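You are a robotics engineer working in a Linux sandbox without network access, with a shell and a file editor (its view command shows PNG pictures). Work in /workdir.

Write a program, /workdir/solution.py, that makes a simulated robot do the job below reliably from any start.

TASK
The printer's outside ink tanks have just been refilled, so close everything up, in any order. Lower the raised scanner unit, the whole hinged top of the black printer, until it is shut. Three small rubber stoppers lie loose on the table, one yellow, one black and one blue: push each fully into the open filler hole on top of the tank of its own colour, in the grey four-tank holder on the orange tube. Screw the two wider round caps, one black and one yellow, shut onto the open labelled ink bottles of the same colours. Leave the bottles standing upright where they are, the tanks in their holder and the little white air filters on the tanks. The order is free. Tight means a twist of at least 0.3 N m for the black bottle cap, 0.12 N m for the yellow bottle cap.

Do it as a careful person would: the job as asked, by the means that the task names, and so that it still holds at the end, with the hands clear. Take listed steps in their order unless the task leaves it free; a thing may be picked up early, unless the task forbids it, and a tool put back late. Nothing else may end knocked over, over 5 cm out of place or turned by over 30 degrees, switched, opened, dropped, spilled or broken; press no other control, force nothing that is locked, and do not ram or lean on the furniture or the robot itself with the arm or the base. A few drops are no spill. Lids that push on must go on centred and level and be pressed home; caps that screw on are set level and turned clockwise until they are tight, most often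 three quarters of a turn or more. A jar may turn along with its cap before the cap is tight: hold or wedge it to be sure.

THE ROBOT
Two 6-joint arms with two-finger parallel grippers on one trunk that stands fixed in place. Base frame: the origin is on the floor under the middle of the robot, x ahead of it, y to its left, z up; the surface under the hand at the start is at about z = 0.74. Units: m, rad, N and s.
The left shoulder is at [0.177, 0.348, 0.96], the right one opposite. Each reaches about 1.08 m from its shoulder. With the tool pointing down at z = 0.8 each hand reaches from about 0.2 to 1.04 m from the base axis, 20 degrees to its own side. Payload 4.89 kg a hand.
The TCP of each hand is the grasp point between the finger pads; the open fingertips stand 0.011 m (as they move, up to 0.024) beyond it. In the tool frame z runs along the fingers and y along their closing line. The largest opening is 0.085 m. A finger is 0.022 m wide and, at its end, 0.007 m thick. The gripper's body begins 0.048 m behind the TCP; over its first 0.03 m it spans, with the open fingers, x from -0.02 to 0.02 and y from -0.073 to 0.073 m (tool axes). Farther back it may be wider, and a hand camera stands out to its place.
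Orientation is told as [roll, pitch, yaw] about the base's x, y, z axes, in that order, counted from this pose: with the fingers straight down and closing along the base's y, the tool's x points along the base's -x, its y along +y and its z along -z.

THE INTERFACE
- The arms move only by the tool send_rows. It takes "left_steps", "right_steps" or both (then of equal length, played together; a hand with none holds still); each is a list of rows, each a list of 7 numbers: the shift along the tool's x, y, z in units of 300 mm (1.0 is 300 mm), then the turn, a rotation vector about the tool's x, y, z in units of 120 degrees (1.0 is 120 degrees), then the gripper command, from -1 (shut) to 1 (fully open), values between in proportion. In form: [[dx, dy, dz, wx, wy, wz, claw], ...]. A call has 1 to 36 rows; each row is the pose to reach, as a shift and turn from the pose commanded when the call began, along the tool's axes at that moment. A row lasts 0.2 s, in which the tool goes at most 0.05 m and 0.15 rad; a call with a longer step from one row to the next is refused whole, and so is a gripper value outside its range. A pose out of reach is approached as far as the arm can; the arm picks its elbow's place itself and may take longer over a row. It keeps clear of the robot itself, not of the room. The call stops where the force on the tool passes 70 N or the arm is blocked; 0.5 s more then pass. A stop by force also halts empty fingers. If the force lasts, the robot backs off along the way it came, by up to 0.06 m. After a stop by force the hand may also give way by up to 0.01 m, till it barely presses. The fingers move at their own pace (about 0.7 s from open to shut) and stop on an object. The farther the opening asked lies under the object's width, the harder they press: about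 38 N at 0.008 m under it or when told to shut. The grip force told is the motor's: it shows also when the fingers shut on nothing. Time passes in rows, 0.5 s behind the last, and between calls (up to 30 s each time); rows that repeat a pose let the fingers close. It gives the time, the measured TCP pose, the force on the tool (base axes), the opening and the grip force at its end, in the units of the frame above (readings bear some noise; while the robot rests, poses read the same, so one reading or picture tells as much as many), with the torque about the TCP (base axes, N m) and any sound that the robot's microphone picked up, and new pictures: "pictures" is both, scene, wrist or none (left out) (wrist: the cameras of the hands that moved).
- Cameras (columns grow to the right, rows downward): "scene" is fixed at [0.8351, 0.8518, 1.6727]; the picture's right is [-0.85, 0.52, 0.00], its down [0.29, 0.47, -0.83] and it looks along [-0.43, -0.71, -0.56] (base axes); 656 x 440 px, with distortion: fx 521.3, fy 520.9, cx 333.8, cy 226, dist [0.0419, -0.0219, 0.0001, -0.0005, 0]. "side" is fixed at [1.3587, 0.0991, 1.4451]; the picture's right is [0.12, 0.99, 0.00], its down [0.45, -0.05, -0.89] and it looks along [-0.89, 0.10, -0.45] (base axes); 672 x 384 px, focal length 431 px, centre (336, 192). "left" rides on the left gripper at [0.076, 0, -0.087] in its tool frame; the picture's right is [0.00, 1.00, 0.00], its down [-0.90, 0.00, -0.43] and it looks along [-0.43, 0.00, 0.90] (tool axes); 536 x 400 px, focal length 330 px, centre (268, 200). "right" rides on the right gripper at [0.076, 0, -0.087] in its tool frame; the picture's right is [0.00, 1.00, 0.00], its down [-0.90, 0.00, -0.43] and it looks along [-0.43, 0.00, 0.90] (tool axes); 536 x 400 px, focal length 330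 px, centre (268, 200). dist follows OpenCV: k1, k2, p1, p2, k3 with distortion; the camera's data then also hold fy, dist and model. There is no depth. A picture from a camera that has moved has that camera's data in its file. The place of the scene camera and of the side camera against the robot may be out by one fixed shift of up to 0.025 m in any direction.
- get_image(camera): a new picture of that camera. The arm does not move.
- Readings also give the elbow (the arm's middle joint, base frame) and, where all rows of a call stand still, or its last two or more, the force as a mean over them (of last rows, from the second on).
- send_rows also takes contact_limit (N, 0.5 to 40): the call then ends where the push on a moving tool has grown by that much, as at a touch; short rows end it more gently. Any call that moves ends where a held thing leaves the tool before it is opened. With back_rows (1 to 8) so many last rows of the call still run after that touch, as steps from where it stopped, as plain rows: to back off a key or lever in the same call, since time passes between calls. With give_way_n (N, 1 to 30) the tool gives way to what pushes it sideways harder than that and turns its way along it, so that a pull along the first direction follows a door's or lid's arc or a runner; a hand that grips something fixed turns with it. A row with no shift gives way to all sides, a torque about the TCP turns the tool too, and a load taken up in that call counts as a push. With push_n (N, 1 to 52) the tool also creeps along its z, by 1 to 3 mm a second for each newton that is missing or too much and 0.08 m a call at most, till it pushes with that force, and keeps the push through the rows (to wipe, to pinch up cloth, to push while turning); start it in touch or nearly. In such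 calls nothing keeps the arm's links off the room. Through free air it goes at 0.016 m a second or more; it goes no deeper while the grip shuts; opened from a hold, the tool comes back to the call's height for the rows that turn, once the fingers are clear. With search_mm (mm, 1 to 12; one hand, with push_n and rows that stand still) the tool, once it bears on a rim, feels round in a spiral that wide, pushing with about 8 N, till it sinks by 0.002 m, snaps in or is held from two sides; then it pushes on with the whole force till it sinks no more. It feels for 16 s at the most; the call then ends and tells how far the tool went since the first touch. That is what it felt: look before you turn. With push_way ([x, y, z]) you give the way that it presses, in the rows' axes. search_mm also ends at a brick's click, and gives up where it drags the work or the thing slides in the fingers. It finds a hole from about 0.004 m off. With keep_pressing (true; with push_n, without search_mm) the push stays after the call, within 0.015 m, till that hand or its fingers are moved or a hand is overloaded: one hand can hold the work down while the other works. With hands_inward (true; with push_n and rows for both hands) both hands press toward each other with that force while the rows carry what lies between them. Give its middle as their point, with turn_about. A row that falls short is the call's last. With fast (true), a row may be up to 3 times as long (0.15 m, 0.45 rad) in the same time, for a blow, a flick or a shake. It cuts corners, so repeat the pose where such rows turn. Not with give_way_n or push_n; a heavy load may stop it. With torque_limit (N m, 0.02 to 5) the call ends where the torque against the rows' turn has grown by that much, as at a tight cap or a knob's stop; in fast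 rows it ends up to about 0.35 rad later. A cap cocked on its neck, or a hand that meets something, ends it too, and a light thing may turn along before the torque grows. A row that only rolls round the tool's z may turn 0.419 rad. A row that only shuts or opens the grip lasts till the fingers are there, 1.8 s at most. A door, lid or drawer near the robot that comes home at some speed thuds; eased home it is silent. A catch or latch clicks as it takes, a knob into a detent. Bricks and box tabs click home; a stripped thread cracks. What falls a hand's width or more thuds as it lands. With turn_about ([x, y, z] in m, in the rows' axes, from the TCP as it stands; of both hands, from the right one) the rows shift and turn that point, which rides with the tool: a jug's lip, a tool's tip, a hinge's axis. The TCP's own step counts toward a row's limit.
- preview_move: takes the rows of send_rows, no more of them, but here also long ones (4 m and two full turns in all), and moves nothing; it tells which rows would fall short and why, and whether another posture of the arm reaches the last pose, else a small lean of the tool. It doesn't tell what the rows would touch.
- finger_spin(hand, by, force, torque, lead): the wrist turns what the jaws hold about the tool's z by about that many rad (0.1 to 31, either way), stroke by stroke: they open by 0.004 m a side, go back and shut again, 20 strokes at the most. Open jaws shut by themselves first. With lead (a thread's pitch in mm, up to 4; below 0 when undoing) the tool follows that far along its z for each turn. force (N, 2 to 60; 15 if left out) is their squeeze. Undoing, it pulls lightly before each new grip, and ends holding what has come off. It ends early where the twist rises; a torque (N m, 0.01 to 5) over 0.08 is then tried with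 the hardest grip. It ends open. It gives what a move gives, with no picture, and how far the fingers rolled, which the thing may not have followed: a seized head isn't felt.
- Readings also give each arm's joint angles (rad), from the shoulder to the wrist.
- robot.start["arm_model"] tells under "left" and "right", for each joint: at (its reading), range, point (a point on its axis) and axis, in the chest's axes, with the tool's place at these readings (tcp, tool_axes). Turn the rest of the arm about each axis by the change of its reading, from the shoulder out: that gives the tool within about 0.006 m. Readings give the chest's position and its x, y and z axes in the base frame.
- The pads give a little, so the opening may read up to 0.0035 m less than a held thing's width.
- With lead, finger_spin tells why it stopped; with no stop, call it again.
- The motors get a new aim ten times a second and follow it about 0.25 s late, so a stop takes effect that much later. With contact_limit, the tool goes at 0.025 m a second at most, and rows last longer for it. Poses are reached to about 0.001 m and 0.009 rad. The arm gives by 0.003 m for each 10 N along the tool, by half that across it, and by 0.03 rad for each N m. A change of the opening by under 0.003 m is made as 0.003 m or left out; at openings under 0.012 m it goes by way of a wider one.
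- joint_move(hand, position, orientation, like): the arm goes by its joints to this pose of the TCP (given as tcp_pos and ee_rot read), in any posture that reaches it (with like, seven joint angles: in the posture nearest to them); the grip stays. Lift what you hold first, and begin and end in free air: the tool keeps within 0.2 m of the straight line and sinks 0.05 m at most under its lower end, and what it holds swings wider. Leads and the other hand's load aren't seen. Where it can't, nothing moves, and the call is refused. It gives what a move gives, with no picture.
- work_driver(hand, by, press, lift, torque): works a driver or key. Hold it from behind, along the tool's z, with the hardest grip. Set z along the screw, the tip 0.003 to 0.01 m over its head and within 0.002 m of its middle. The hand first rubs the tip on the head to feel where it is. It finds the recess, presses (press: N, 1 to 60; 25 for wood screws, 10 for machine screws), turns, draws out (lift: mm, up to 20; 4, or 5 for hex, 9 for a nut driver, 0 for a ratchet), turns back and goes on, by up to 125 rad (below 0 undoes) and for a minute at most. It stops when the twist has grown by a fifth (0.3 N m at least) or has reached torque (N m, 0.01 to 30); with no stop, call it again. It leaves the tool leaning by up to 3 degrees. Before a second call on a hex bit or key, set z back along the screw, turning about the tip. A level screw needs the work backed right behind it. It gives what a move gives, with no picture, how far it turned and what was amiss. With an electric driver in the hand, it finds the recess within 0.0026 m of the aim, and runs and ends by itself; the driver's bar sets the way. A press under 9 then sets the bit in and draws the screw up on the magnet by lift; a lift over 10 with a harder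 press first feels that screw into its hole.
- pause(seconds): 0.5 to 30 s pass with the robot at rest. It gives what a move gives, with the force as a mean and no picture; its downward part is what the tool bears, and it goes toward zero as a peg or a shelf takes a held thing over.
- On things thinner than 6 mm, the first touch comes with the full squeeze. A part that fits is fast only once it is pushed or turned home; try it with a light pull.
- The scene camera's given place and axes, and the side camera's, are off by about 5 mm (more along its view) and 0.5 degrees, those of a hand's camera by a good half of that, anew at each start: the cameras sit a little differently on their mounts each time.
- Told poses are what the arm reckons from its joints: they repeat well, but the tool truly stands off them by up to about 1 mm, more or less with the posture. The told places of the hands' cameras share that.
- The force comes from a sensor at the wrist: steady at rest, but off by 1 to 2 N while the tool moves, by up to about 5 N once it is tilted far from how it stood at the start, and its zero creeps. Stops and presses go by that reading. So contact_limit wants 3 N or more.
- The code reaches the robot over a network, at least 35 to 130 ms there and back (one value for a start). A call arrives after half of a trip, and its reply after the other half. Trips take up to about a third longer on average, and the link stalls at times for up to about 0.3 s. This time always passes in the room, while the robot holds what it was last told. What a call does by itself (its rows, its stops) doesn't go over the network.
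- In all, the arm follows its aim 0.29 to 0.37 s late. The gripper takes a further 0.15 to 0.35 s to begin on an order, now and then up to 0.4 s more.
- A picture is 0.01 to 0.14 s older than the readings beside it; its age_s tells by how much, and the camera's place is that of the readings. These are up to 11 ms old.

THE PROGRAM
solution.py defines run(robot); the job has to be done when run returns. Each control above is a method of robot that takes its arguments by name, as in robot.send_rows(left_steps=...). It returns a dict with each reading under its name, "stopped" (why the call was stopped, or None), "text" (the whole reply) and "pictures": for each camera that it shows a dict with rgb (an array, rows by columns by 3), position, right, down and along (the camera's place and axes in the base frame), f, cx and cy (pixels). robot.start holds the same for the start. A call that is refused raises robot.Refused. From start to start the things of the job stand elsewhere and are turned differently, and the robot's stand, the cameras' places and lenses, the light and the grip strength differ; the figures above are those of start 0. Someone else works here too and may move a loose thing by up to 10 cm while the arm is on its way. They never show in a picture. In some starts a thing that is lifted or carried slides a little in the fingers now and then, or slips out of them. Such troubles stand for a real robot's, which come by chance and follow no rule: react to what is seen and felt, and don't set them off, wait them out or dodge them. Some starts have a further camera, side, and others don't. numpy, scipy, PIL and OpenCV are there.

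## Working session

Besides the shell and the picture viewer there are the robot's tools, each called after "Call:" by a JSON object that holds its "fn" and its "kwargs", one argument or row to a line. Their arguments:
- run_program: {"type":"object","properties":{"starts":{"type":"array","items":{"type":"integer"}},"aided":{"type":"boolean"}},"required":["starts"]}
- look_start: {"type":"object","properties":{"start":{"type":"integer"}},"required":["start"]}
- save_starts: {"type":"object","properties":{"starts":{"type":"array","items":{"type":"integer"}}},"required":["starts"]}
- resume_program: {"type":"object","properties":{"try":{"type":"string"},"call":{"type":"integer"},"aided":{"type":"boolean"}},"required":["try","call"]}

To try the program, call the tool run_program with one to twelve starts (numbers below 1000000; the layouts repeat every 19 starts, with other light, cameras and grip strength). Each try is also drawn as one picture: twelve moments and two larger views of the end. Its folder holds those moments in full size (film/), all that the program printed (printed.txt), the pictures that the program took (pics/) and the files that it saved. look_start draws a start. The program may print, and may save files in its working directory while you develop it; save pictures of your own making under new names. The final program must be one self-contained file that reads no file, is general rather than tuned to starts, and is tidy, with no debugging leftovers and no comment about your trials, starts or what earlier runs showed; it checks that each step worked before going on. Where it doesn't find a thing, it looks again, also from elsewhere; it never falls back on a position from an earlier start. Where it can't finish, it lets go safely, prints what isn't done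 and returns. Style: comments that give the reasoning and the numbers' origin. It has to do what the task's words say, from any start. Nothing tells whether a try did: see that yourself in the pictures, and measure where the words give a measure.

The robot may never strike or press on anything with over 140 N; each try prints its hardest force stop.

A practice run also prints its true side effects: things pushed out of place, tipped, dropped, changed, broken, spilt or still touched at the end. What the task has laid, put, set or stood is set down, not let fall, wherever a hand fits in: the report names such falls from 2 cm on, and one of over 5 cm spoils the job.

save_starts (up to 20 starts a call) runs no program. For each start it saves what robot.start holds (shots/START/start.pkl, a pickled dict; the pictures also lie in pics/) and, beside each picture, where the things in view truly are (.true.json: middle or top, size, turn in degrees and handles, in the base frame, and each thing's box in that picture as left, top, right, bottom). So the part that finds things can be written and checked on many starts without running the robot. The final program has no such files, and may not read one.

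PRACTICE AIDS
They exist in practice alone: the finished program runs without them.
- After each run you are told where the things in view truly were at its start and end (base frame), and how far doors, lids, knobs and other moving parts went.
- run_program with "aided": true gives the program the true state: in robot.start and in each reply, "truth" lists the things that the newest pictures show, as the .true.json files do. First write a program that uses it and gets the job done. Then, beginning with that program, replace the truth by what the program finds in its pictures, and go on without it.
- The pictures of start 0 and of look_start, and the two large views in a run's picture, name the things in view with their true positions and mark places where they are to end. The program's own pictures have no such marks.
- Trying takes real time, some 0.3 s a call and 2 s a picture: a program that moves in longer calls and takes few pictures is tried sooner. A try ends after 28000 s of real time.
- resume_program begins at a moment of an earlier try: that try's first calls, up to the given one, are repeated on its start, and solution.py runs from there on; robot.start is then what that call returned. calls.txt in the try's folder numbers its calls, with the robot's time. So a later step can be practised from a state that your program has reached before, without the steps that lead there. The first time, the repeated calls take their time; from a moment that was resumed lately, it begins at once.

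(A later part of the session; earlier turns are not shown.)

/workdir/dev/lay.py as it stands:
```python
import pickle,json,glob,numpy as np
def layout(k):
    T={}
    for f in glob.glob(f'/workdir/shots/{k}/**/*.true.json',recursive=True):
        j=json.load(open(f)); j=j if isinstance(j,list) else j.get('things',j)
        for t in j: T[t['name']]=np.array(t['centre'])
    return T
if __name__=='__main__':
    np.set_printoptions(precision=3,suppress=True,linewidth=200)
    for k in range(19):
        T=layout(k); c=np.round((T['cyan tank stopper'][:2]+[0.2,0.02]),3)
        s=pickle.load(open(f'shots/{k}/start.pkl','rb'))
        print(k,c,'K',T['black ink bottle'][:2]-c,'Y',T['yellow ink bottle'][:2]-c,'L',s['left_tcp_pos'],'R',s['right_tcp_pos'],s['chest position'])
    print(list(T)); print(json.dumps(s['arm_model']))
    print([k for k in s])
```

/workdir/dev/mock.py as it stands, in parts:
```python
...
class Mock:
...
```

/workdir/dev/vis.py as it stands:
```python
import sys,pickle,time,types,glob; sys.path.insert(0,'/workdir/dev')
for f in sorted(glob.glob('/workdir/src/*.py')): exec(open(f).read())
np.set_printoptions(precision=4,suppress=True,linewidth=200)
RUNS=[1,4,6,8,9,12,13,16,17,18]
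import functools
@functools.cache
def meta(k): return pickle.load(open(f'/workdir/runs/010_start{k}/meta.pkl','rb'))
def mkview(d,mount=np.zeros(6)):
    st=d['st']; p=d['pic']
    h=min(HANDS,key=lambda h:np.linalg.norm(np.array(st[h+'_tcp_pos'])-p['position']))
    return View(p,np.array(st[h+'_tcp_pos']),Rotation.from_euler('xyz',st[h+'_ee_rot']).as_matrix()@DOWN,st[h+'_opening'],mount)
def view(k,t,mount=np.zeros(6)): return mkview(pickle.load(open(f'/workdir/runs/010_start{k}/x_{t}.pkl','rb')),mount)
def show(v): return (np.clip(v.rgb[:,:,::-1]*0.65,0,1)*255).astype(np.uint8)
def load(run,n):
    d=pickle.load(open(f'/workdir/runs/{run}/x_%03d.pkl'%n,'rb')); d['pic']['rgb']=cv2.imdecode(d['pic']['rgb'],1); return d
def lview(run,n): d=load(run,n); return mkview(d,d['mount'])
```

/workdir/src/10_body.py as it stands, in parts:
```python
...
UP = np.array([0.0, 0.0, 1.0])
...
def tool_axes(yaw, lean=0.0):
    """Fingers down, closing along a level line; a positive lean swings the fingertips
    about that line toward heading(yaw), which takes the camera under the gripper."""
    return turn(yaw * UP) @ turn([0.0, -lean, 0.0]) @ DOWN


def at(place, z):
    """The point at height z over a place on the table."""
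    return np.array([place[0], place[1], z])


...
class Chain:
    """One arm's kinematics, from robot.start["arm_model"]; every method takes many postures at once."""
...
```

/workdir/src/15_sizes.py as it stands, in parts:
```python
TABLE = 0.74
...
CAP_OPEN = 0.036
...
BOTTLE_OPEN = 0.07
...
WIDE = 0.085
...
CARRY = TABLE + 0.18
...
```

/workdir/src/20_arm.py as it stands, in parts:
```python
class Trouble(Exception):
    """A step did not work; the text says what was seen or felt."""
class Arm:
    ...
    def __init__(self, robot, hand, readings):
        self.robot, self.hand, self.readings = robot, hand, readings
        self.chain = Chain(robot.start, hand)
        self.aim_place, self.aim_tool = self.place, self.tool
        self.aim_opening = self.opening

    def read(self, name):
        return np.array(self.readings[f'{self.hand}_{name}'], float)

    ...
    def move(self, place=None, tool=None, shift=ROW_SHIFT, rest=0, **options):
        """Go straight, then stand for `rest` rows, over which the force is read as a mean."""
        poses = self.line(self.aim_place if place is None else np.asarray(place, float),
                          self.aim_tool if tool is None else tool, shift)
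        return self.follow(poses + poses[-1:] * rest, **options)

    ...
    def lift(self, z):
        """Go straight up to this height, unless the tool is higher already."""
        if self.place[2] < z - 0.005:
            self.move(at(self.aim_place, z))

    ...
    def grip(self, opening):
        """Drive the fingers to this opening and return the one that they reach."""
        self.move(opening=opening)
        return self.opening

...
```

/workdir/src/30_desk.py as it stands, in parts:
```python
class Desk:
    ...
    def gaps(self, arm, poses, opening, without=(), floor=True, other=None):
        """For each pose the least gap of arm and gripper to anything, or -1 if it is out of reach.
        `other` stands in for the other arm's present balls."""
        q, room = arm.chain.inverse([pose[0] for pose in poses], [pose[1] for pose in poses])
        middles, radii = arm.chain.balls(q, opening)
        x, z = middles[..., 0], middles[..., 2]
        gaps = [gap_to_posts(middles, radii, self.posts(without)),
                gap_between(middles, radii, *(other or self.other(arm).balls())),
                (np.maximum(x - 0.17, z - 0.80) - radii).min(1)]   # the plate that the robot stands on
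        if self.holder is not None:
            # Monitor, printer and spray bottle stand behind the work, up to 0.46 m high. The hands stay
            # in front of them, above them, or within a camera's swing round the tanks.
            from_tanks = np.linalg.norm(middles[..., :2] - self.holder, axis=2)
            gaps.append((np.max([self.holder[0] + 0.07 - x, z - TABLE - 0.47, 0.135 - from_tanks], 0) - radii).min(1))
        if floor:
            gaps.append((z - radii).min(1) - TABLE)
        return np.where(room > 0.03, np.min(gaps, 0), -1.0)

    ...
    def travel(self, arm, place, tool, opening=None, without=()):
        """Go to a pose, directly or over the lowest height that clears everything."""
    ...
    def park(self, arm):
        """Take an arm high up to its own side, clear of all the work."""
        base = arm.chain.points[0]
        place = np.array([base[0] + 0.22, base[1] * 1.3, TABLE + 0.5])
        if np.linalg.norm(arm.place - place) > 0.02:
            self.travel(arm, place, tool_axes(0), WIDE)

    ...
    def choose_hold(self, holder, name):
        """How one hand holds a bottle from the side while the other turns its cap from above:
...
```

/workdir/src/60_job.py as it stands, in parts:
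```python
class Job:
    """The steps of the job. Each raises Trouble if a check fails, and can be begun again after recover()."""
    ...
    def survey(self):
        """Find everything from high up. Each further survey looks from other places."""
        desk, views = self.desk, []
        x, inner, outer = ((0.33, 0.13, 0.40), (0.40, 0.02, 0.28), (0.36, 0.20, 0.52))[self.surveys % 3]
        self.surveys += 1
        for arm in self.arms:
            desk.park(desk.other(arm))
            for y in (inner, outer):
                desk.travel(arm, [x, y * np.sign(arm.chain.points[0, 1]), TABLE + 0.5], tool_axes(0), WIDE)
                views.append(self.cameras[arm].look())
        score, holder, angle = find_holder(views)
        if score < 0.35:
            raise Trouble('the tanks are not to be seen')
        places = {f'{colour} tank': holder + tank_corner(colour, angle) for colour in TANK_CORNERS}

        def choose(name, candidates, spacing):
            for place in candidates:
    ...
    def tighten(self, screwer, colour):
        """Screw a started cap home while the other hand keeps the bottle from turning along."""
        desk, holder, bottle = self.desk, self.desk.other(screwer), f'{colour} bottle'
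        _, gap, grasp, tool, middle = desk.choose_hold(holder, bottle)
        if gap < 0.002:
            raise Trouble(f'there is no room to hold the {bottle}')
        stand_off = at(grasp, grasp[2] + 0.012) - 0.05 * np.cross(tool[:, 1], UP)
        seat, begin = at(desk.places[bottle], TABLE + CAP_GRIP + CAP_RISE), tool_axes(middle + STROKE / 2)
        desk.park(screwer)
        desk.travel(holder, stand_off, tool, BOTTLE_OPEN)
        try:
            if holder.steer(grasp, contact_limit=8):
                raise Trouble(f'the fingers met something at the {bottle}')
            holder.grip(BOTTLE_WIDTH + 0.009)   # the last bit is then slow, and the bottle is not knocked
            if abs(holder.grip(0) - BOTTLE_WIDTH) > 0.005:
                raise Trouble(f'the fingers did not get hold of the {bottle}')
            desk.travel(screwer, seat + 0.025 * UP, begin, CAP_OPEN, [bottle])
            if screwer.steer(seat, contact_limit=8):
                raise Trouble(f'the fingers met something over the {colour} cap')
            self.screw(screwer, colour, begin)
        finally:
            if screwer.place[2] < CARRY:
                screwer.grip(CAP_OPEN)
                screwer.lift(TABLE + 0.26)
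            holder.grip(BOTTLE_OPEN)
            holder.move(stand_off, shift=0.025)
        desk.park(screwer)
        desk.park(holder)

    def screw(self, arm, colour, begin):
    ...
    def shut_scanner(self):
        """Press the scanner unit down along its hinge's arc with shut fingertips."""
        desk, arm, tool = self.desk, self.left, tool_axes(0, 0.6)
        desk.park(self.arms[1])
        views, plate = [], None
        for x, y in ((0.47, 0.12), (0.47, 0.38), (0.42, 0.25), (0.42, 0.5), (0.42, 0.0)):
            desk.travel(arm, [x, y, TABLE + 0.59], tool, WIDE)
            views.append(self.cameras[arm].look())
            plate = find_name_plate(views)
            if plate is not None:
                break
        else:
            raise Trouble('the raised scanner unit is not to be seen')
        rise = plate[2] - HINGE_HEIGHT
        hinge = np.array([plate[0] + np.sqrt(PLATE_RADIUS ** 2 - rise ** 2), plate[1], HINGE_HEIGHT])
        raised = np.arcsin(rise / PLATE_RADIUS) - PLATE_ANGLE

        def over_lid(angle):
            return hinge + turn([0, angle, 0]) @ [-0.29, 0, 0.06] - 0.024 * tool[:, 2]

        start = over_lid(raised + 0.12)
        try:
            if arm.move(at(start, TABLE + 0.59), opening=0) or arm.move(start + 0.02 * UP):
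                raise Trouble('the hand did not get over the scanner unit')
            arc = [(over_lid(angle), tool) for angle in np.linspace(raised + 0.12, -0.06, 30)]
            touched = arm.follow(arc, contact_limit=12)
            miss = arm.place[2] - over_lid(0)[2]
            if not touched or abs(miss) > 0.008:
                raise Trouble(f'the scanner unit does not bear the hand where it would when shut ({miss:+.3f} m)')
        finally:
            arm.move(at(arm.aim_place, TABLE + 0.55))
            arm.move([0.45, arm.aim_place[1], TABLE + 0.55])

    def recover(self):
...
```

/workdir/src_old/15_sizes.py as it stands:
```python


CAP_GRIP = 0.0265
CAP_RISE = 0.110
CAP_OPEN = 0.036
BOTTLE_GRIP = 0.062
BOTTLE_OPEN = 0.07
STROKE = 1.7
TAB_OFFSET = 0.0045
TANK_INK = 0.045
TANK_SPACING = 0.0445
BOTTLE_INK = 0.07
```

```bash
cd /workdir; python - <<'E'
s=open('src/30_desk.py').read()
s=s.replace("""        base = arm.chain.points[0]
        place = np.array([base[0] + 0.22, base[1] * 1.3, TABLE + 0.5])
""","""        place = np.array([0.42, 0.48 * arm.side, TABLE + 0.6])
""")
s=s.replace("""            # in front of them, above them, or within a camera's swing round the tanks.
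            from_tanks = np.linalg.norm(middles[..., :2] - self.holder, axis=2)
""","""            # in front of them, above them, or within a camera's swing of the tanks and their tube.
            aside = middles[..., 1] - self.holder[1]
            from_tanks = np.hypot(x - self.holder[0], aside - np.clip(aside, 0, 0.25))
""")
open('src/30_desk.py','w').write(s)
s=open('src/20_arm.py').read()
s=s.replace("""        self.chain = Chain(robot.start, hand)
""","""        self.side = 1 if hand == 'left' else -1
        self.chain = Chain(robot.start, hand)
""")
open('src/20_arm.py','w').write(s)
s=open('src/60_job.py').read()
s=s.replace("y * np.sign(arm.chain.points[0, 1])","y * arm.side")
s=s.replace("""        desk.park(screwer)
        desk.travel(holder, stand_off""","""        # The turning hand waits high over the bottle: parked, its shoulder would be in the other arm's way.
        desk.travel(screwer, at(seat, TABLE + 0.5), begin, CAP_OPEN)
        desk.travel(holder, stand_off""")
s=s.replace("""                screwer.lift(TABLE + 0.26)
            holder.grip(BOTTLE_OPEN)
            holder.move(stand_off, shift=0.025)
        desk.park(screwer)
        desk.park(holder)
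""","""                screwer.lift(CARRY)
            holder.grip(BOTTLE_OPEN)
            holder.move(stand_off, shift=0.025)
            desk.travel(screwer, at(seat, TABLE + 0.5), begin)
            desk.park(holder)
""")
s=s.replace("tool_axes(0, 0.6)\n","tool_axes(0, 0.75)\n").replace("desk.travel(arm, [x, y, TABLE + 0.59], tool, WIDE)","desk.travel(arm, [x, y, TABLE + 0.59], tool_axes(0, 0.6), WIDE)")
s=s.replace("""        start = over_lid(raised + 0.12)
        try:
            if arm.move(at(start, TABLE + 0.59), opening=0) or arm.move(start + 0.02 * UP):
                raise Trouble('the hand did not get over the scanner unit')
            arc = [(over_lid(angle), tool) for angle in np.linspace(raised + 0.12, -0.06, 30)]
""","""        before = plate + [-0.08, 0, 0.16]
        try:
            if arm.move(before, tool, opening=0) or arm.move(over_lid(raised + 0.1), shift=0.03):
                raise Trouble('the hand did not get over the scanner unit')
            arc = [(over_lid(angle), tool) for angle in np.linspace(raised + 0.1, -0.06, 30)]
""")
s=s.replace("""            arm.move(at(arm.aim_place, TABLE + 0.55))
            arm.move([0.45, arm.aim_place[1], TABLE + 0.55])
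""","""            arm.lift(TABLE + 0.3)
            arm.move(before)
            arm.move([0.45, before[1], TABLE + 0.55])
""")
open('src/60_job.py','w').write(s)
E
cat > mock.sh <<'E'
export OMP_NUM_THREADS=1 OPENBLAS_NUM_THREADS=1; (python dev/mock.py "range(0,19,2)" $1 > /tmp/a.txt 2>&1 &  python dev/mock.py "range(1,19,2)" $1 > /tmp/b.txt 2>&1; wait); cat /tmp/a.txt /tmp/b.txt | cut -c1-500 | sed "s/\['All done.'\]/ok/"
E
bash mock.sh
```

```text
0: t 362 pics 49 cpu 4 ok []
2: t 411 pics 80 cpu 6 ['the black cap: the left hand cannot get to [ 0.385 -0.451  0.817]', 'Not done: the black cap'] ['aside yellow stopper']
4: t 375 pics 70 cpu 6 ['the black cap: the left hand cannot get to [ 0.395 -0.426  0.817]', 'Not done: the black cap'] []
6: t 407 pics 59 cpu 3 ok ['aside cyan stopper']
8: t 434 pics 66 cpu 3 ok ['aside black stopper', 'aside yellow stopper']
10: t 360 pics 49 cpu 3 ok []
12: t 336 pics 65 cpu 4 ['the black cap: the black bottle is not where it was seen', 'Not done: the black cap'] []
14: t 362 pics 49 cpu 3 ok []
16: t 395 pics 59 cpu 3 ok ['aside yellow stopper']
18: t 374 pics 70 cpu 5 ['the black cap: the left hand cannot get to [ 0.325 -0.263  0.817]', 'Not done: the black cap'] []
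1: t 365 pics 49 cpu 4 ok []
3: t 403 pics 95 cpu 8 ['the black cap: the left hand cannot get to [ 0.345 -0.34   0.817]', 'the yellow cap: the right hand cannot get to [0.359 0.352 1.24 ]', 'Not done: the black cap, the yellow cap'] []
5: t 403 pics 95 cpu 8 ['the black cap: the left hand cannot get to [ 0.334 -0.305  0.817]', 'the yellow cap: the right hand cannot get to [0.365 0.293 1.24 ]', 'Not done: the black cap, the yellow cap'] []
7: t 375 pics 70 cpu 5 ['the black cap: the left hand cannot get to [ 0.403 -0.36   0.817]', 'Not done: the black cap'] []
9: t 374 pics 70 cpu 5 ['the black cap: the left hand cannot get to [ 0.374 -0.395  0.817]', 'Not done: the black cap'] []
11: t 379 pics 70 cpu 5 ['the yellow cap: the right hand cannot get to [0.374 0.357 0.817]', 'Not done: the yellow cap'] []
13: t 409 pics 80 cpu 5 ['the black cap: the left hand cannot get to [ 0.412 -0.326  0.817]', 'Not done: the black cap'] ['aside yellow stopper']
15: t 362 pics 49 cpu 3 ok []
17: t 398 pics 77 cpu 5 ['the black cap: the left hand cannot get to [ 0.348 -0.274  0.817]', 'Not done: the black cap'] ['aside yellow cap']
```

```bash
cd /workdir; python dev/why.py "[2,4,3,5,11,17]"; cat > dev/why2.py <<'E'
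src=open('/workdir/dev/mock.py').read().split("if __name__")[0]; exec(src)
for k in range(19):
    M=Mock(k); J=Job(M); J.survey(); D=J.desk; D.rough=set()
    for n in ('black','yellow','cyan'): del D.places[n+' stopper']
    print(k,end=' ')
    for col in ('black','yellow'):
        del D.places[col+' cap']
        for a in J.arms:
            b=D.choose_hold(a,col+' bottle'); z=b[3][:,2]
            print('|',col[0],a.hand[0],'%.0f %.0f az%.0f m%.0f'%(b[0]*1e3,b[1]*1e3,np.degrees(np.arctan2(z[1],z[0])),np.degrees(b[4])),end=' ')
    print(M.B['black bottle'],M.B['yellow bottle'])
E
python dev/why2.py
```

```text
2
the left hand cannot get to [ 0.385 -0.451  0.817]
   why left [0.42 0.48 1.34] q [-0.54 -0.22  1.24  1.01  1.57 -0.54] room 0.99 other 0.380 (np.int64(7), np.int64(7)) [0.05 0.25 1.37] back 0.201 83 [-0.16  0.56  1.45] posts 0.289 0 floor 0.160
   why left [ 0.385 -0.451  0.817] q [1.29 1.4  0.57 2.47 2.6  1.01] room 0.29 other -0.007 (np.int64(25), np.int64(0)) [ 0.12 -0.35  0.88] back 0.248 57 [-0.182 -0.332  0.818] posts 0.031 33 floor 0.023
4
the left hand cannot get to [ 0.395 -0.426  0.817]
   why left [0.42 0.48 1.34] q [-0.54 -0.22  1.23  1.01  1.57 -0.54] room 0.98 other 0.389 (np.int64(7), np.int64(7)) [0.05 0.25 1.37] back 0.119 57 [-0.053  0.556  1.333] posts 0.210 0 floor 0.160
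   why left [ 0.395 -0.426  0.817] q [1.28 1.38 0.55 2.15 2.66 1.32] room 0.23 other -0.019 (np.int64(25), np.int64(0)) [ 0.13 -0.35  0.91] back 0.130 33 [-0.064 -0.432  0.818] posts 0.031 33 floor 0.023
3
the left hand cannot get to [ 0.345 -0.34   0.817]
   why left [0.42 0.48 1.34] q [-0.54 -0.22  1.23  1.01  1.57 -0.54] room 0.98 other 0.402 (np.int64(7), np.int64(7)) [0.05 0.25 1.37] back 0.119 57 [-0.053  0.556  1.333] posts 0.173 0 floor 0.160
   why left [ 0.345 -0.34   0.817] q [1.27 1.05 1.34 3.03 2.43 0.8 ] room 0.46 other -0.006 (np.int64(26), np.int64(0)) [ 0.14 -0.25  0.89] back 0.181 57 [-0.115 -0.274  0.817] posts 0.031 33 floor 0.034
5
the left hand cannot get to [ 0.334 -0.305  0.817]
   why left [0.42 0.48 1.34] q [-0.54 -0.22  1.23  1.01  1.57 -0.54] room 0.98 other 0.424 (np.int64(7), np.int64(7)) [0.05 0.25 1.37] back 0.201 83 [-0.16  0.46  1.45] posts 0.173 0 floor 0.160
   why left [ 0.334 -0.305  0.817] q [1.31 1.04 1.38 2.89 2.61 1.03] room 0.29 other -0.001 (np.int64(26), np.int64(0)) [ 0.12 -0.24  0.88] back 0.299 57 [-0.233 -0.286  0.818] posts 0.031 33 floor 0.023
11
the right hand cannot get to [0.374 0.357 0.817]
   why right [ 0.42 -0.48  1.34] q [-0.54 -0.22  1.23  1.01  1.57 -0.54] room 0.98 other 0.401 (np.int64(7), np.int64(7)) [ 0.05 -0.25  1.37] back 0.201 83 [-0.16 -0.45  1.45] posts 0.289 0 floor 0.160
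   why right [0.374 0.357 0.817] q [1.27 1.15 1.13 2.81 2.59 0.98] room 0.30 other -0.014 (np.int64(25), np.int64(0)) [0.11 0.26 0.88] back 0.259 33 [-0.193  0.348  0.818] posts 0.031 57 floor 0.023
17
the left hand cannot get to [ 0.348 -0.274  0.817]
   why left [0.42 0.48 1.34] q [-0.54 -0.22  1.23  1.01  1.57 -0.54] room 0.98 other 0.436 (np.int64(7), np.int64(6)) [0.05 0.25 1.37] back 0.159 67 [-0.101  0.518  1.381] posts 0.166 0 floor 0.160
   why left [ 0.348 -0.274  0.817] q [1.28 1.   1.39 2.6  2.66 1.33] room 0.23 other -0.004 (np.int64(25), np.int64(0)) [ 0.09 -0.2   0.91] back 0.227 33 [-0.161 -0.33   0.818] posts 0.031 33 floor 0.023
0 | b l 12 11 az10 m0 | b r 12 11 az-30 m0 | y l 12 11 az30 m0 | y r 12 11 az-10 m0 [ 0.435 -0.183] [0.431 0.138]
1 | b l 4 11 az-70 m0 | b r -999 -1000 az50 m0 | y l 10 11 az-70 m0 | y r 8 8 az20 m30 [ 0.357 -0.483] [0.377 0.326]
2 | b l 12 11 az0 m0 | b r -999 -1000 az50 m0 | y l 12 11 az30 m0 | y r 12 11 az-20 m0 [ 0.44  -0.451] [0.426 0.031]
3 | b l 10 9 az0 m0 | b r 12 11 az60 m0 | y l 10 11 az-70 m0 | y r 5 11 az70 m0 [ 0.399 -0.35 ] [0.359 0.352]
4 | b l 12 11 az10 m0 | b r -999 -1000 az-50 m0 | y l 12 11 az30 m0 | y r 12 11 az-20 m0 [ 0.45  -0.416] [0.42  0.111]
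5 | b l 12 11 az0 m0 | b r 10 11 az70 m0 | y l 10 11 az-70 m0 | y r 6 11 az70 m0 [ 0.389 -0.305] [0.365 0.293]
6 | b l 12 11 az-10 m0 | b r -999 -1000 az30 m0 | y l 7 11 az-90 m0 | y r 7 11 az90 m0 [ 0.556 -0.377] [ 0.333 -0.047]
7 | b l 12 11 az20 m0 | b r 12 11 az60 m0 | y l 12 11 az-50 m0 | y r 12 11 az50 m0 [ 0.458 -0.35 ] [0.515 0.231]
8 | b l 12 11 az10 m0 | b r 11 11 az-30 m-60 | y l 12 11 az20 m0 | y r 12 11 az-20 m0 [ 0.386 -0.195] [0.41  0.056]
9 | b l 12 11 az0 m0 | b r 12 11 az50 m0 | y l 12 11 az-30 m0 | y r 12 11 az-30 m0 [ 0.429 -0.395] [0.539 0.1  ]
10 | b l 12 11 az20 m0 | b r 12 11 az60 m0 | y l 9 11 az-80 m0 | y r 6 11 az70 m0 [ 0.477 -0.268] [0.364 0.244]
11 | b l 12 11 az20 m0 | b r 12 11 az-40 m0 | y l 12 11 az-60 m0 | y r 11 10 az0 m0 [ 0.479 -0.258] [0.429 0.357]
12 | b l 8 8 az-20 m-30 | b r 12 11 az50 m0 | y l -999 -1000 az-30 m0 | y r 12 11 az10 m0 [ 0.399 -0.408] [0.556 0.336]
13 | b l 12 11 az10 m0 | b r 12 11 az60 m0 | y l 12 11 az-60 m0 | y r 12 11 az60 m0 [ 0.464 -0.307] [ 0.478 -0.063]
14 | b l 9 11 az-50 m0 | b r -999 -1000 az40 m0 | y l 12 11 az40 m0 | y r 12 11 az50 m0 [ 0.445 -0.504] [0.468 0.193]
15 | b l 12 11 az20 m0 | b r 12 11 az-40 m0 | y l 12 11 az-50 m0 | y r 12 11 az40 m0 [ 0.535 -0.34 ] [0.509 0.073]
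16 | b l 12 11 az10 m0 | b r 12 11 az-50 m0 | y l 12 11 az-50 m0 | y r 12 11 az50 m0 [ 0.518 -0.302] [0.492 0.018]
17 | b l 12 11 az10 m0 | b r 10 11 az70 m0 | y l 5 11 az-100 m0 | y r 1 8 az90 m0 [ 0.403 -0.264] [0.298 0.145]
18 | b l 11 10 az10 m0 | b r 9 11 az80 m0 | y l 7 11 az-90 m0 | y r -1 7 az80 m0 [ 0.38  -0.253] [0.307 0.225]
```

```bash
cd /workdir && ls && wc -l src/*.py && cat src/10_body.py src/15_sizes.py src/20_arm.py
```

```text
__pycache__
build.sh
dev
mock.sh
mont.py
pics
runs
shots
solution.py
src
src_old
start0
survey.py
v
  142 src/10_body.py
   28 src/15_sizes.py
  103 src/20_arm.py
  123 src/30_desk.py
   71 src/40_view.py
  264 src/50_find.py
  453 src/60_job.py
 1184 total
import itertools

import cv2
import numpy as np
from scipy import ndimage
from scipy.optimize import least_squares, minimize
from scipy.spatial.transform import Rotation

HANDS = ('left', 'right')
UP = np.array([0.0, 0.0, 1.0])
DOWN = np.diag([-1.0, 1.0, -1.0])   # the tool's axes (columns) at roll = pitch = yaw = 0


def turn(vector):
    """Rotation matrix (or matrices) of a rotation vector."""
    return Rotation.from_rotvec(vector).as_matrix()


def turn_of(matrix):
    """Rotation vector of a rotation matrix (or of several)."""
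    return Rotation.from_matrix(matrix).as_rotvec()


def heading(angle):
    """The level unit vector at this angle from the base's x."""
    return np.array([np.cos(angle), np.sin(angle), 0.0])


def tool_axes(yaw, lean=0.0):
    """Fingers down, closing along a level line; a positive lean swings the fingertips
    about that line toward heading(yaw), which takes the camera under the gripper."""
    return turn(yaw * UP) @ turn([0.0, -lean, 0.0]) @ DOWN


def at(place, z):
    """The point at height z over a place on the table."""
    return np.array([place[0], place[1], z])


def gripper_balls(opening):
    """The gripper as balls (x, y, z, radius) in the tool frame."""
    half = opening / 2
    tip = 0.024 - 0.013 * np.clip((opening - 0.034) / 0.051, 0, 1) ** 1.3
    balls = []
    for side in (-1, 1):
        for x in (-0.007, 0.007):
            balls += [(x, side * (half + 0.004), tip - back, 0.004) for back in (0.004, 0.011)]
            balls += [(x * 0.7, side * (half + 0.0065), tip - back, 0.0065) for back in (0.02, 0.03, 0.04)]
        for x in (-0.009, 0.009):
            for k in np.linspace(0, 1, 5):
                balls.append((x, side * ((half + 0.016) * (1 - k) + 0.057 * k), (tip - 0.052) * (1 - k) - 0.075 * k, 0.012))
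        balls += [(0.0, side * 0.02, -0.07, 0.022), (-0.041, side * 0.009, -0.099, 0.017)]
        balls += [(x, side * 0.007, -0.099, 0.02) for x in (0.072, 0.088)]
    balls += [(0.0, 0.0, -0.07, 0.022), (0.05, 0.0, -0.11, 0.02)]
    balls += [(0.0, 0.0, z, 0.039) for z in (-0.11, -0.13, -0.15)]
    return np.array(balls)


class Chain:
    """One arm's kinematics, from robot.start["arm_model"]; every method takes many postures at once."""
    USED = [0, 1, 3, 4, 5, 6]   # the third of the seven readings is no joint on this arm

    def __init__(self, start, hand):
        model = start['arm_model'][hand]
        chest, axes = np.array(start['chest position']), np.array(start['chest axes'])
        self.zero = np.array(model['at'])[self.USED]
        self.limits = np.array(model['range'])[self.USED]
        self.points = chest + np.array(model['point'])[self.USED] @ axes
        self.axes = np.array(model['axis'])[self.USED] @ axes
        self.axes /= np.linalg.norm(self.axes, axis=1, keepdims=True)
        self.tcp = chest + np.array(model['tcp']) @ axes
        self.tool = Rotation.from_matrix((np.array(model['tool_axes']) @ axes).T).as_matrix()
        self.roll_sign = np.sign(self.axes[5] @ self.tool[:, 2])   # the arms are mirror images

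    def forward(self, q):
        """TCP, tool axes, joint points and joint axes."""
        q = np.atleast_2d(q)
        rot, shift = np.tile(np.eye(3), (len(q), 1, 1)), np.zeros((len(q), 3))
        points, axes = [], []
        for i in range(6):
            points.append(rot @ self.points[i] + shift)
            axes.append(rot @ self.axes[i])
            rot = rot @ turn(np.outer(q[:, i] - self.zero[i], self.axes[i]))
            shift = points[-1] - rot @ self.points[i]
        return rot @ self.tcp + shift, rot @ self.tool, np.stack(points, 1), np.stack(axes, 1)

    def inverse(self, places, tools):
        """Joint angles for these poses with the elbow up and the wrist unflipped, as the arm starts,
        and for each the room that is left to the nearest limit (rad, below 0: out of reach)."""
        places, tools = np.reshape(places, (-1, 3)), np.reshape(tools, (-1, 3, 3))
        n = max(len(places), len(tools))
        places, tools = np.broadcast_to(places, (n, 3)), np.broadcast_to(tools, (n, 3, 3))
        # Newton's method, begun with the arm half stretched toward the place and the tool's roll about right.
        q = np.tile([0.0, 0.1, 1.7, 1.8, np.pi / 2, 0.0], (n, 1))
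        way = places - self.points[0]
        q[:, 0] = np.arctan2(way[:, 1], way[:, 0]) * self.axes[0, 2]
        _, rot, _, axes = self.forward(q)
        q[:, 5] = np.sum(turn_of(tools @ rot.transpose(0, 2, 1)) * axes[:, 5], 1)
        for _ in range(40):
            tcp, rot, points, axes = self.forward(q)
            miss = np.c_[places - tcp, 0.3 * turn_of(tools @ rot.transpose(0, 2, 1))]
            if np.abs(miss).max() < 1e-4:
                break
            jac = np.concatenate([np.cross(axes, tcp[:, None] - points), 0.3 * axes], 2)
            step = np.linalg.solve(jac @ jac.transpose(0, 2, 1) + 1e-4 * np.eye(6), jac @ miss[..., None])[..., 0]
            q += step * np.minimum(1, 0.4 / (np.abs(step).max(1, keepdims=True) + 1e-9))
        q[:, 5] = (q[:, 5] + np.pi) % (2 * np.pi) - np.pi
        room = np.minimum(q - self.limits[:, 0], self.limits[:, 1] - q).min(1)
        # A straight elbow or wrist is a limit too: the arm cannot follow rows there.
        room = np.minimum(room, np.minimum(q[:, 2] - 0.25, np.minimum(q[:, 4], np.pi - q[:, 4]) - 0.25))
        return q, np.where(np.abs(miss).max(1) < 1e-3, room, -1.0)

    def balls(self, q, opening):
        """The arm and its gripper as balls: middles (postures, balls, 3) and radii."""
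        tcp, rot, p, _ = self.forward(q)
        side = p[:, 1] - p[:, 0]
        elbow = p[:, 2] + 0.95 * side
        tubes = [(p[:, 1], elbow, 0.06, 8), (elbow, p[:, 2], 0.06, 3), (p[:, 2], p[:, 3], 0.045, 10),
                 (p[:, 3] - 0.15 * side, p[:, 4], 0.045, 4), (1.2 * p[:, 4] - 0.2 * p[:, 5], p[:, 5], 0.045, 4),
                 (p[:, 5] - 0.02 * rot[:, :, 2], tcp - 0.17 * rot[:, :, 2], 0.045, 4)]
        middles = [a + (b - a) * k for a, b, _, n in tubes for k in np.linspace(0, 1, n)]
        radii = [r for _, _, r, n in tubes for _ in range(n)]
        hand = gripper_balls(opening)
        hand_middles = tcp[:, None] + hand[:, :3] @ rot.transpose(0, 2, 1)
        return np.concatenate([np.stack(middles, 1), hand_middles], 1), np.r_[radii, hand[:, 3]]


def gap_to_posts(middles, radii, posts):
    """Least gap of each posture's balls to upright cylinders (x, y, radius, top)."""
    gap = np.full(len(middles), np.inf)
    for x, y, radius, top in posts:
        out = np.hypot(middles[..., 0] - x, middles[..., 1] - y) - radius
        over = middles[..., 2] - top
        away = np.hypot(np.maximum(out, 0), np.maximum(over, 0)) + np.minimum(np.maximum(out, over), 0)
        gap = np.minimum(gap, (away - radii).min(1))
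    return gap


def gap_between(middles, radii, others, other_radii):
    """Least gap of each posture's balls to one set of other balls."""
    square = (middles ** 2).sum(2)[..., None] + (others ** 2).sum(1) - 2 * middles @ others.T
    return (np.sqrt(np.maximum(square, 0)) - radii[:, None] - other_radii).min((1, 2))


TABLE = 0.74
TAB_OFFSET = 0.0045
TAB_GRIP = 0.0338
TAB_WIDTH = 0.0037
TAB_OPEN = 0.016
STOPPER_RISE = 0.0765
FLANGE_GRIP = 0.0275
FLANGE_WIDTH = 0.0175
FLANGE_OPEN = 0.03
CAP_GRIP = 0.0265
CAP_WIDTH = 0.0235
CAP_RISE = 0.110
CAP_OPEN = 0.036
BOTTLE_GRIP = 0.062
BOTTLE_OPEN = 0.07
BOTTLE_WIDTH = 0.0405
STROKE = 1.7
TANK_INK = 0.045
TANK_SPACING = 0.0445
BOTTLE_INK = 0.07
NAME_WIDTH = 0.045
WIDE = 0.085
LOOK = TABLE + 0.16
CARRY = TABLE + 0.18
TANK_CORNERS = {'black': (-1, -1), 'yellow': (-1, 1), 'cyan': (1, -1), 'magenta': (1, 1)}
TWIST = {'black': 0.45, 'yellow': 0.2}


class Trouble(Exception):
    """A step did not work; the text says what was seen or felt."""


class Arm:
    """One arm: its readings, its commanded pose, and moves given in the base frame."""
    ROW_SHIFT, ROW_TURN, ROW_ROLL = 0.045, 0.135, 0.375   # a tenth under what a row may do

    def __init__(self, robot, hand, readings):
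        self.robot, self.hand, self.readings = robot, hand, readings
        self.side = 1 if hand == 'left' else -1
        self.chain = Chain(robot.start, hand)
        self.aim_place, self.aim_tool = self.place, self.tool
        self.aim_opening = self.opening

    def read(self, name):
        return np.array(self.readings[f'{self.hand}_{name}'], float)

    place = property(lambda self: self.read('tcp_pos'))
    tool = property(lambda self: Rotation.from_euler('xyz', self.read('ee_rot')).as_matrix() @ DOWN)
    force = property(lambda self: self.read('wrist_force'))
    torque = property(lambda self: self.read('wrist_torque'))
    opening = property(lambda self: float(self.read('opening')))
    joints = property(lambda self: self.read('joint angles')[Chain.USED])

    def balls(self):
        middles, radii = self.chain.balls(self.joints, self.opening)
        return middles[0], radii

    def follow(self, poses, opening=None, **options):
        """Play these poses as rows. Returns why the arm stopped early, or None."""
        if opening is not None:
            self.aim_opening = opening
        claw = min(1.0, self.aim_opening / WIDE * 2 - 1)
        for first in range(0, len(poses), 36):
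            part = poses[first:first + 36]
            rows = [[*map(float, self.aim_tool.T @ (place - self.aim_place) / 0.3),
                     *map(float, turn_of(self.aim_tool.T @ tool) / np.radians(120)), float(claw)]
                    for place, tool in part]
            reply = self.robot.send_rows(**{f'{self.hand}_steps': rows}, **options)
            self.readings.update(reply)
            self.aim_place, self.aim_tool = part[-1]
            # After a stop or a push the robot counts on from where the tool is, not from the last row.
            if reply['stopped'] or 'push_n' in options or np.linalg.norm(self.place - self.aim_place) > 0.012:
                self.aim_place, self.aim_tool = self.place, self.tool
            if reply['stopped']:
                return reply['stopped']
        return None

    def line(self, place, tool, shift=ROW_SHIFT, start=None):
        """Poses, a row apart, on the straight way from the commanded pose (or from start)."""
        place0, tool0 = start or (self.aim_place, self.aim_tool)
        swing = turn_of(tool @ tool0.T)
        count = int(max(np.linalg.norm(place - place0) / shift, np.linalg.norm(swing) / self.ROW_TURN)) + 1
        return [(place0 + (place - place0) * k, turn(swing * k) @ tool0) for k in np.arange(1, count + 1) / count]

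    def move(self, place=None, tool=None, shift=ROW_SHIFT, rest=0, **options):
        """Go straight, then stand for `rest` rows, over which the force is read as a mean."""
        poses = self.line(self.aim_place if place is None else np.asarray(place, float),
                          self.aim_tool if tool is None else tool, shift)
        return self.follow(poses + poses[-1:] * rest, **options)

    def steer(self, place, **options):
        """Move in free air by what is missing from the measured place, not from the commanded one."""
        self.aim_place = self.place
        return self.move(place, **options)

    def lift(self, z):
        """Go straight up to this height, unless the tool is higher already."""
        if self.place[2] < z - 0.005:
            self.move(at(self.aim_place, z))

    def lower(self, z, force):
        """Go straight down to this height; True if something stops the tool with that force first."""
        return bool(self.move(at(self.aim_place, z), contact_limit=force))

    def grip(self, opening):
        """Drive the fingers to this opening and return the one that they reach."""
        self.move(opening=opening)
        return self.opening

    def sweep(self, start, end):
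        """Poses on a straight line whose turning is taken from the joints' own way between the two
        postures, so that the wrist turns the way round that its limits allow."""
        q = self.chain.inverse([start[0], end[0]], [start[1], end[1]])[0]
        fine = np.linspace(0, 1, 41)
        tools = self.chain.forward(q[0] + np.outer(fine, q[1] - q[0]))[1]
        rate = np.linalg.norm(turn_of(tools[1:] @ tools[:-1].transpose(0, 2, 1)), axis=1).max() * 40
        if np.allclose(start[0], end[0], atol=1e-6) and np.allclose(start[1][:, 2], end[1][:, 2], atol=1e-6):
            short = turn_of(start[1].T @ end[1])[2]
            roll = short + 2 * np.pi * round(((q[1, 5] - q[0, 5]) * self.chain.roll_sign - short) / (2 * np.pi))
            count = int(abs(roll) / self.ROW_ROLL) + 1
            return [(end[0], start[1] @ turn(roll * k / count * UP)) for k in range(1, count + 1)]
        count = int(max(np.linalg.norm(end[0] - start[0]) / self.ROW_SHIFT, rate / self.ROW_TURN)) + 1
        steps = np.arange(1, count + 1) / count
        tools = self.chain.forward(q[0] + np.outer(steps, q[1] - q[0]))[1]
        poses = [(start[0] + (end[0] - start[0]) * k, tool) for k, tool in zip(steps, tools)]
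        return poses[:-1] + [end]

    def heard(self, sound):
        return any(sound in line for line in self.readings['text'].splitlines() if 'heard' in line)
```

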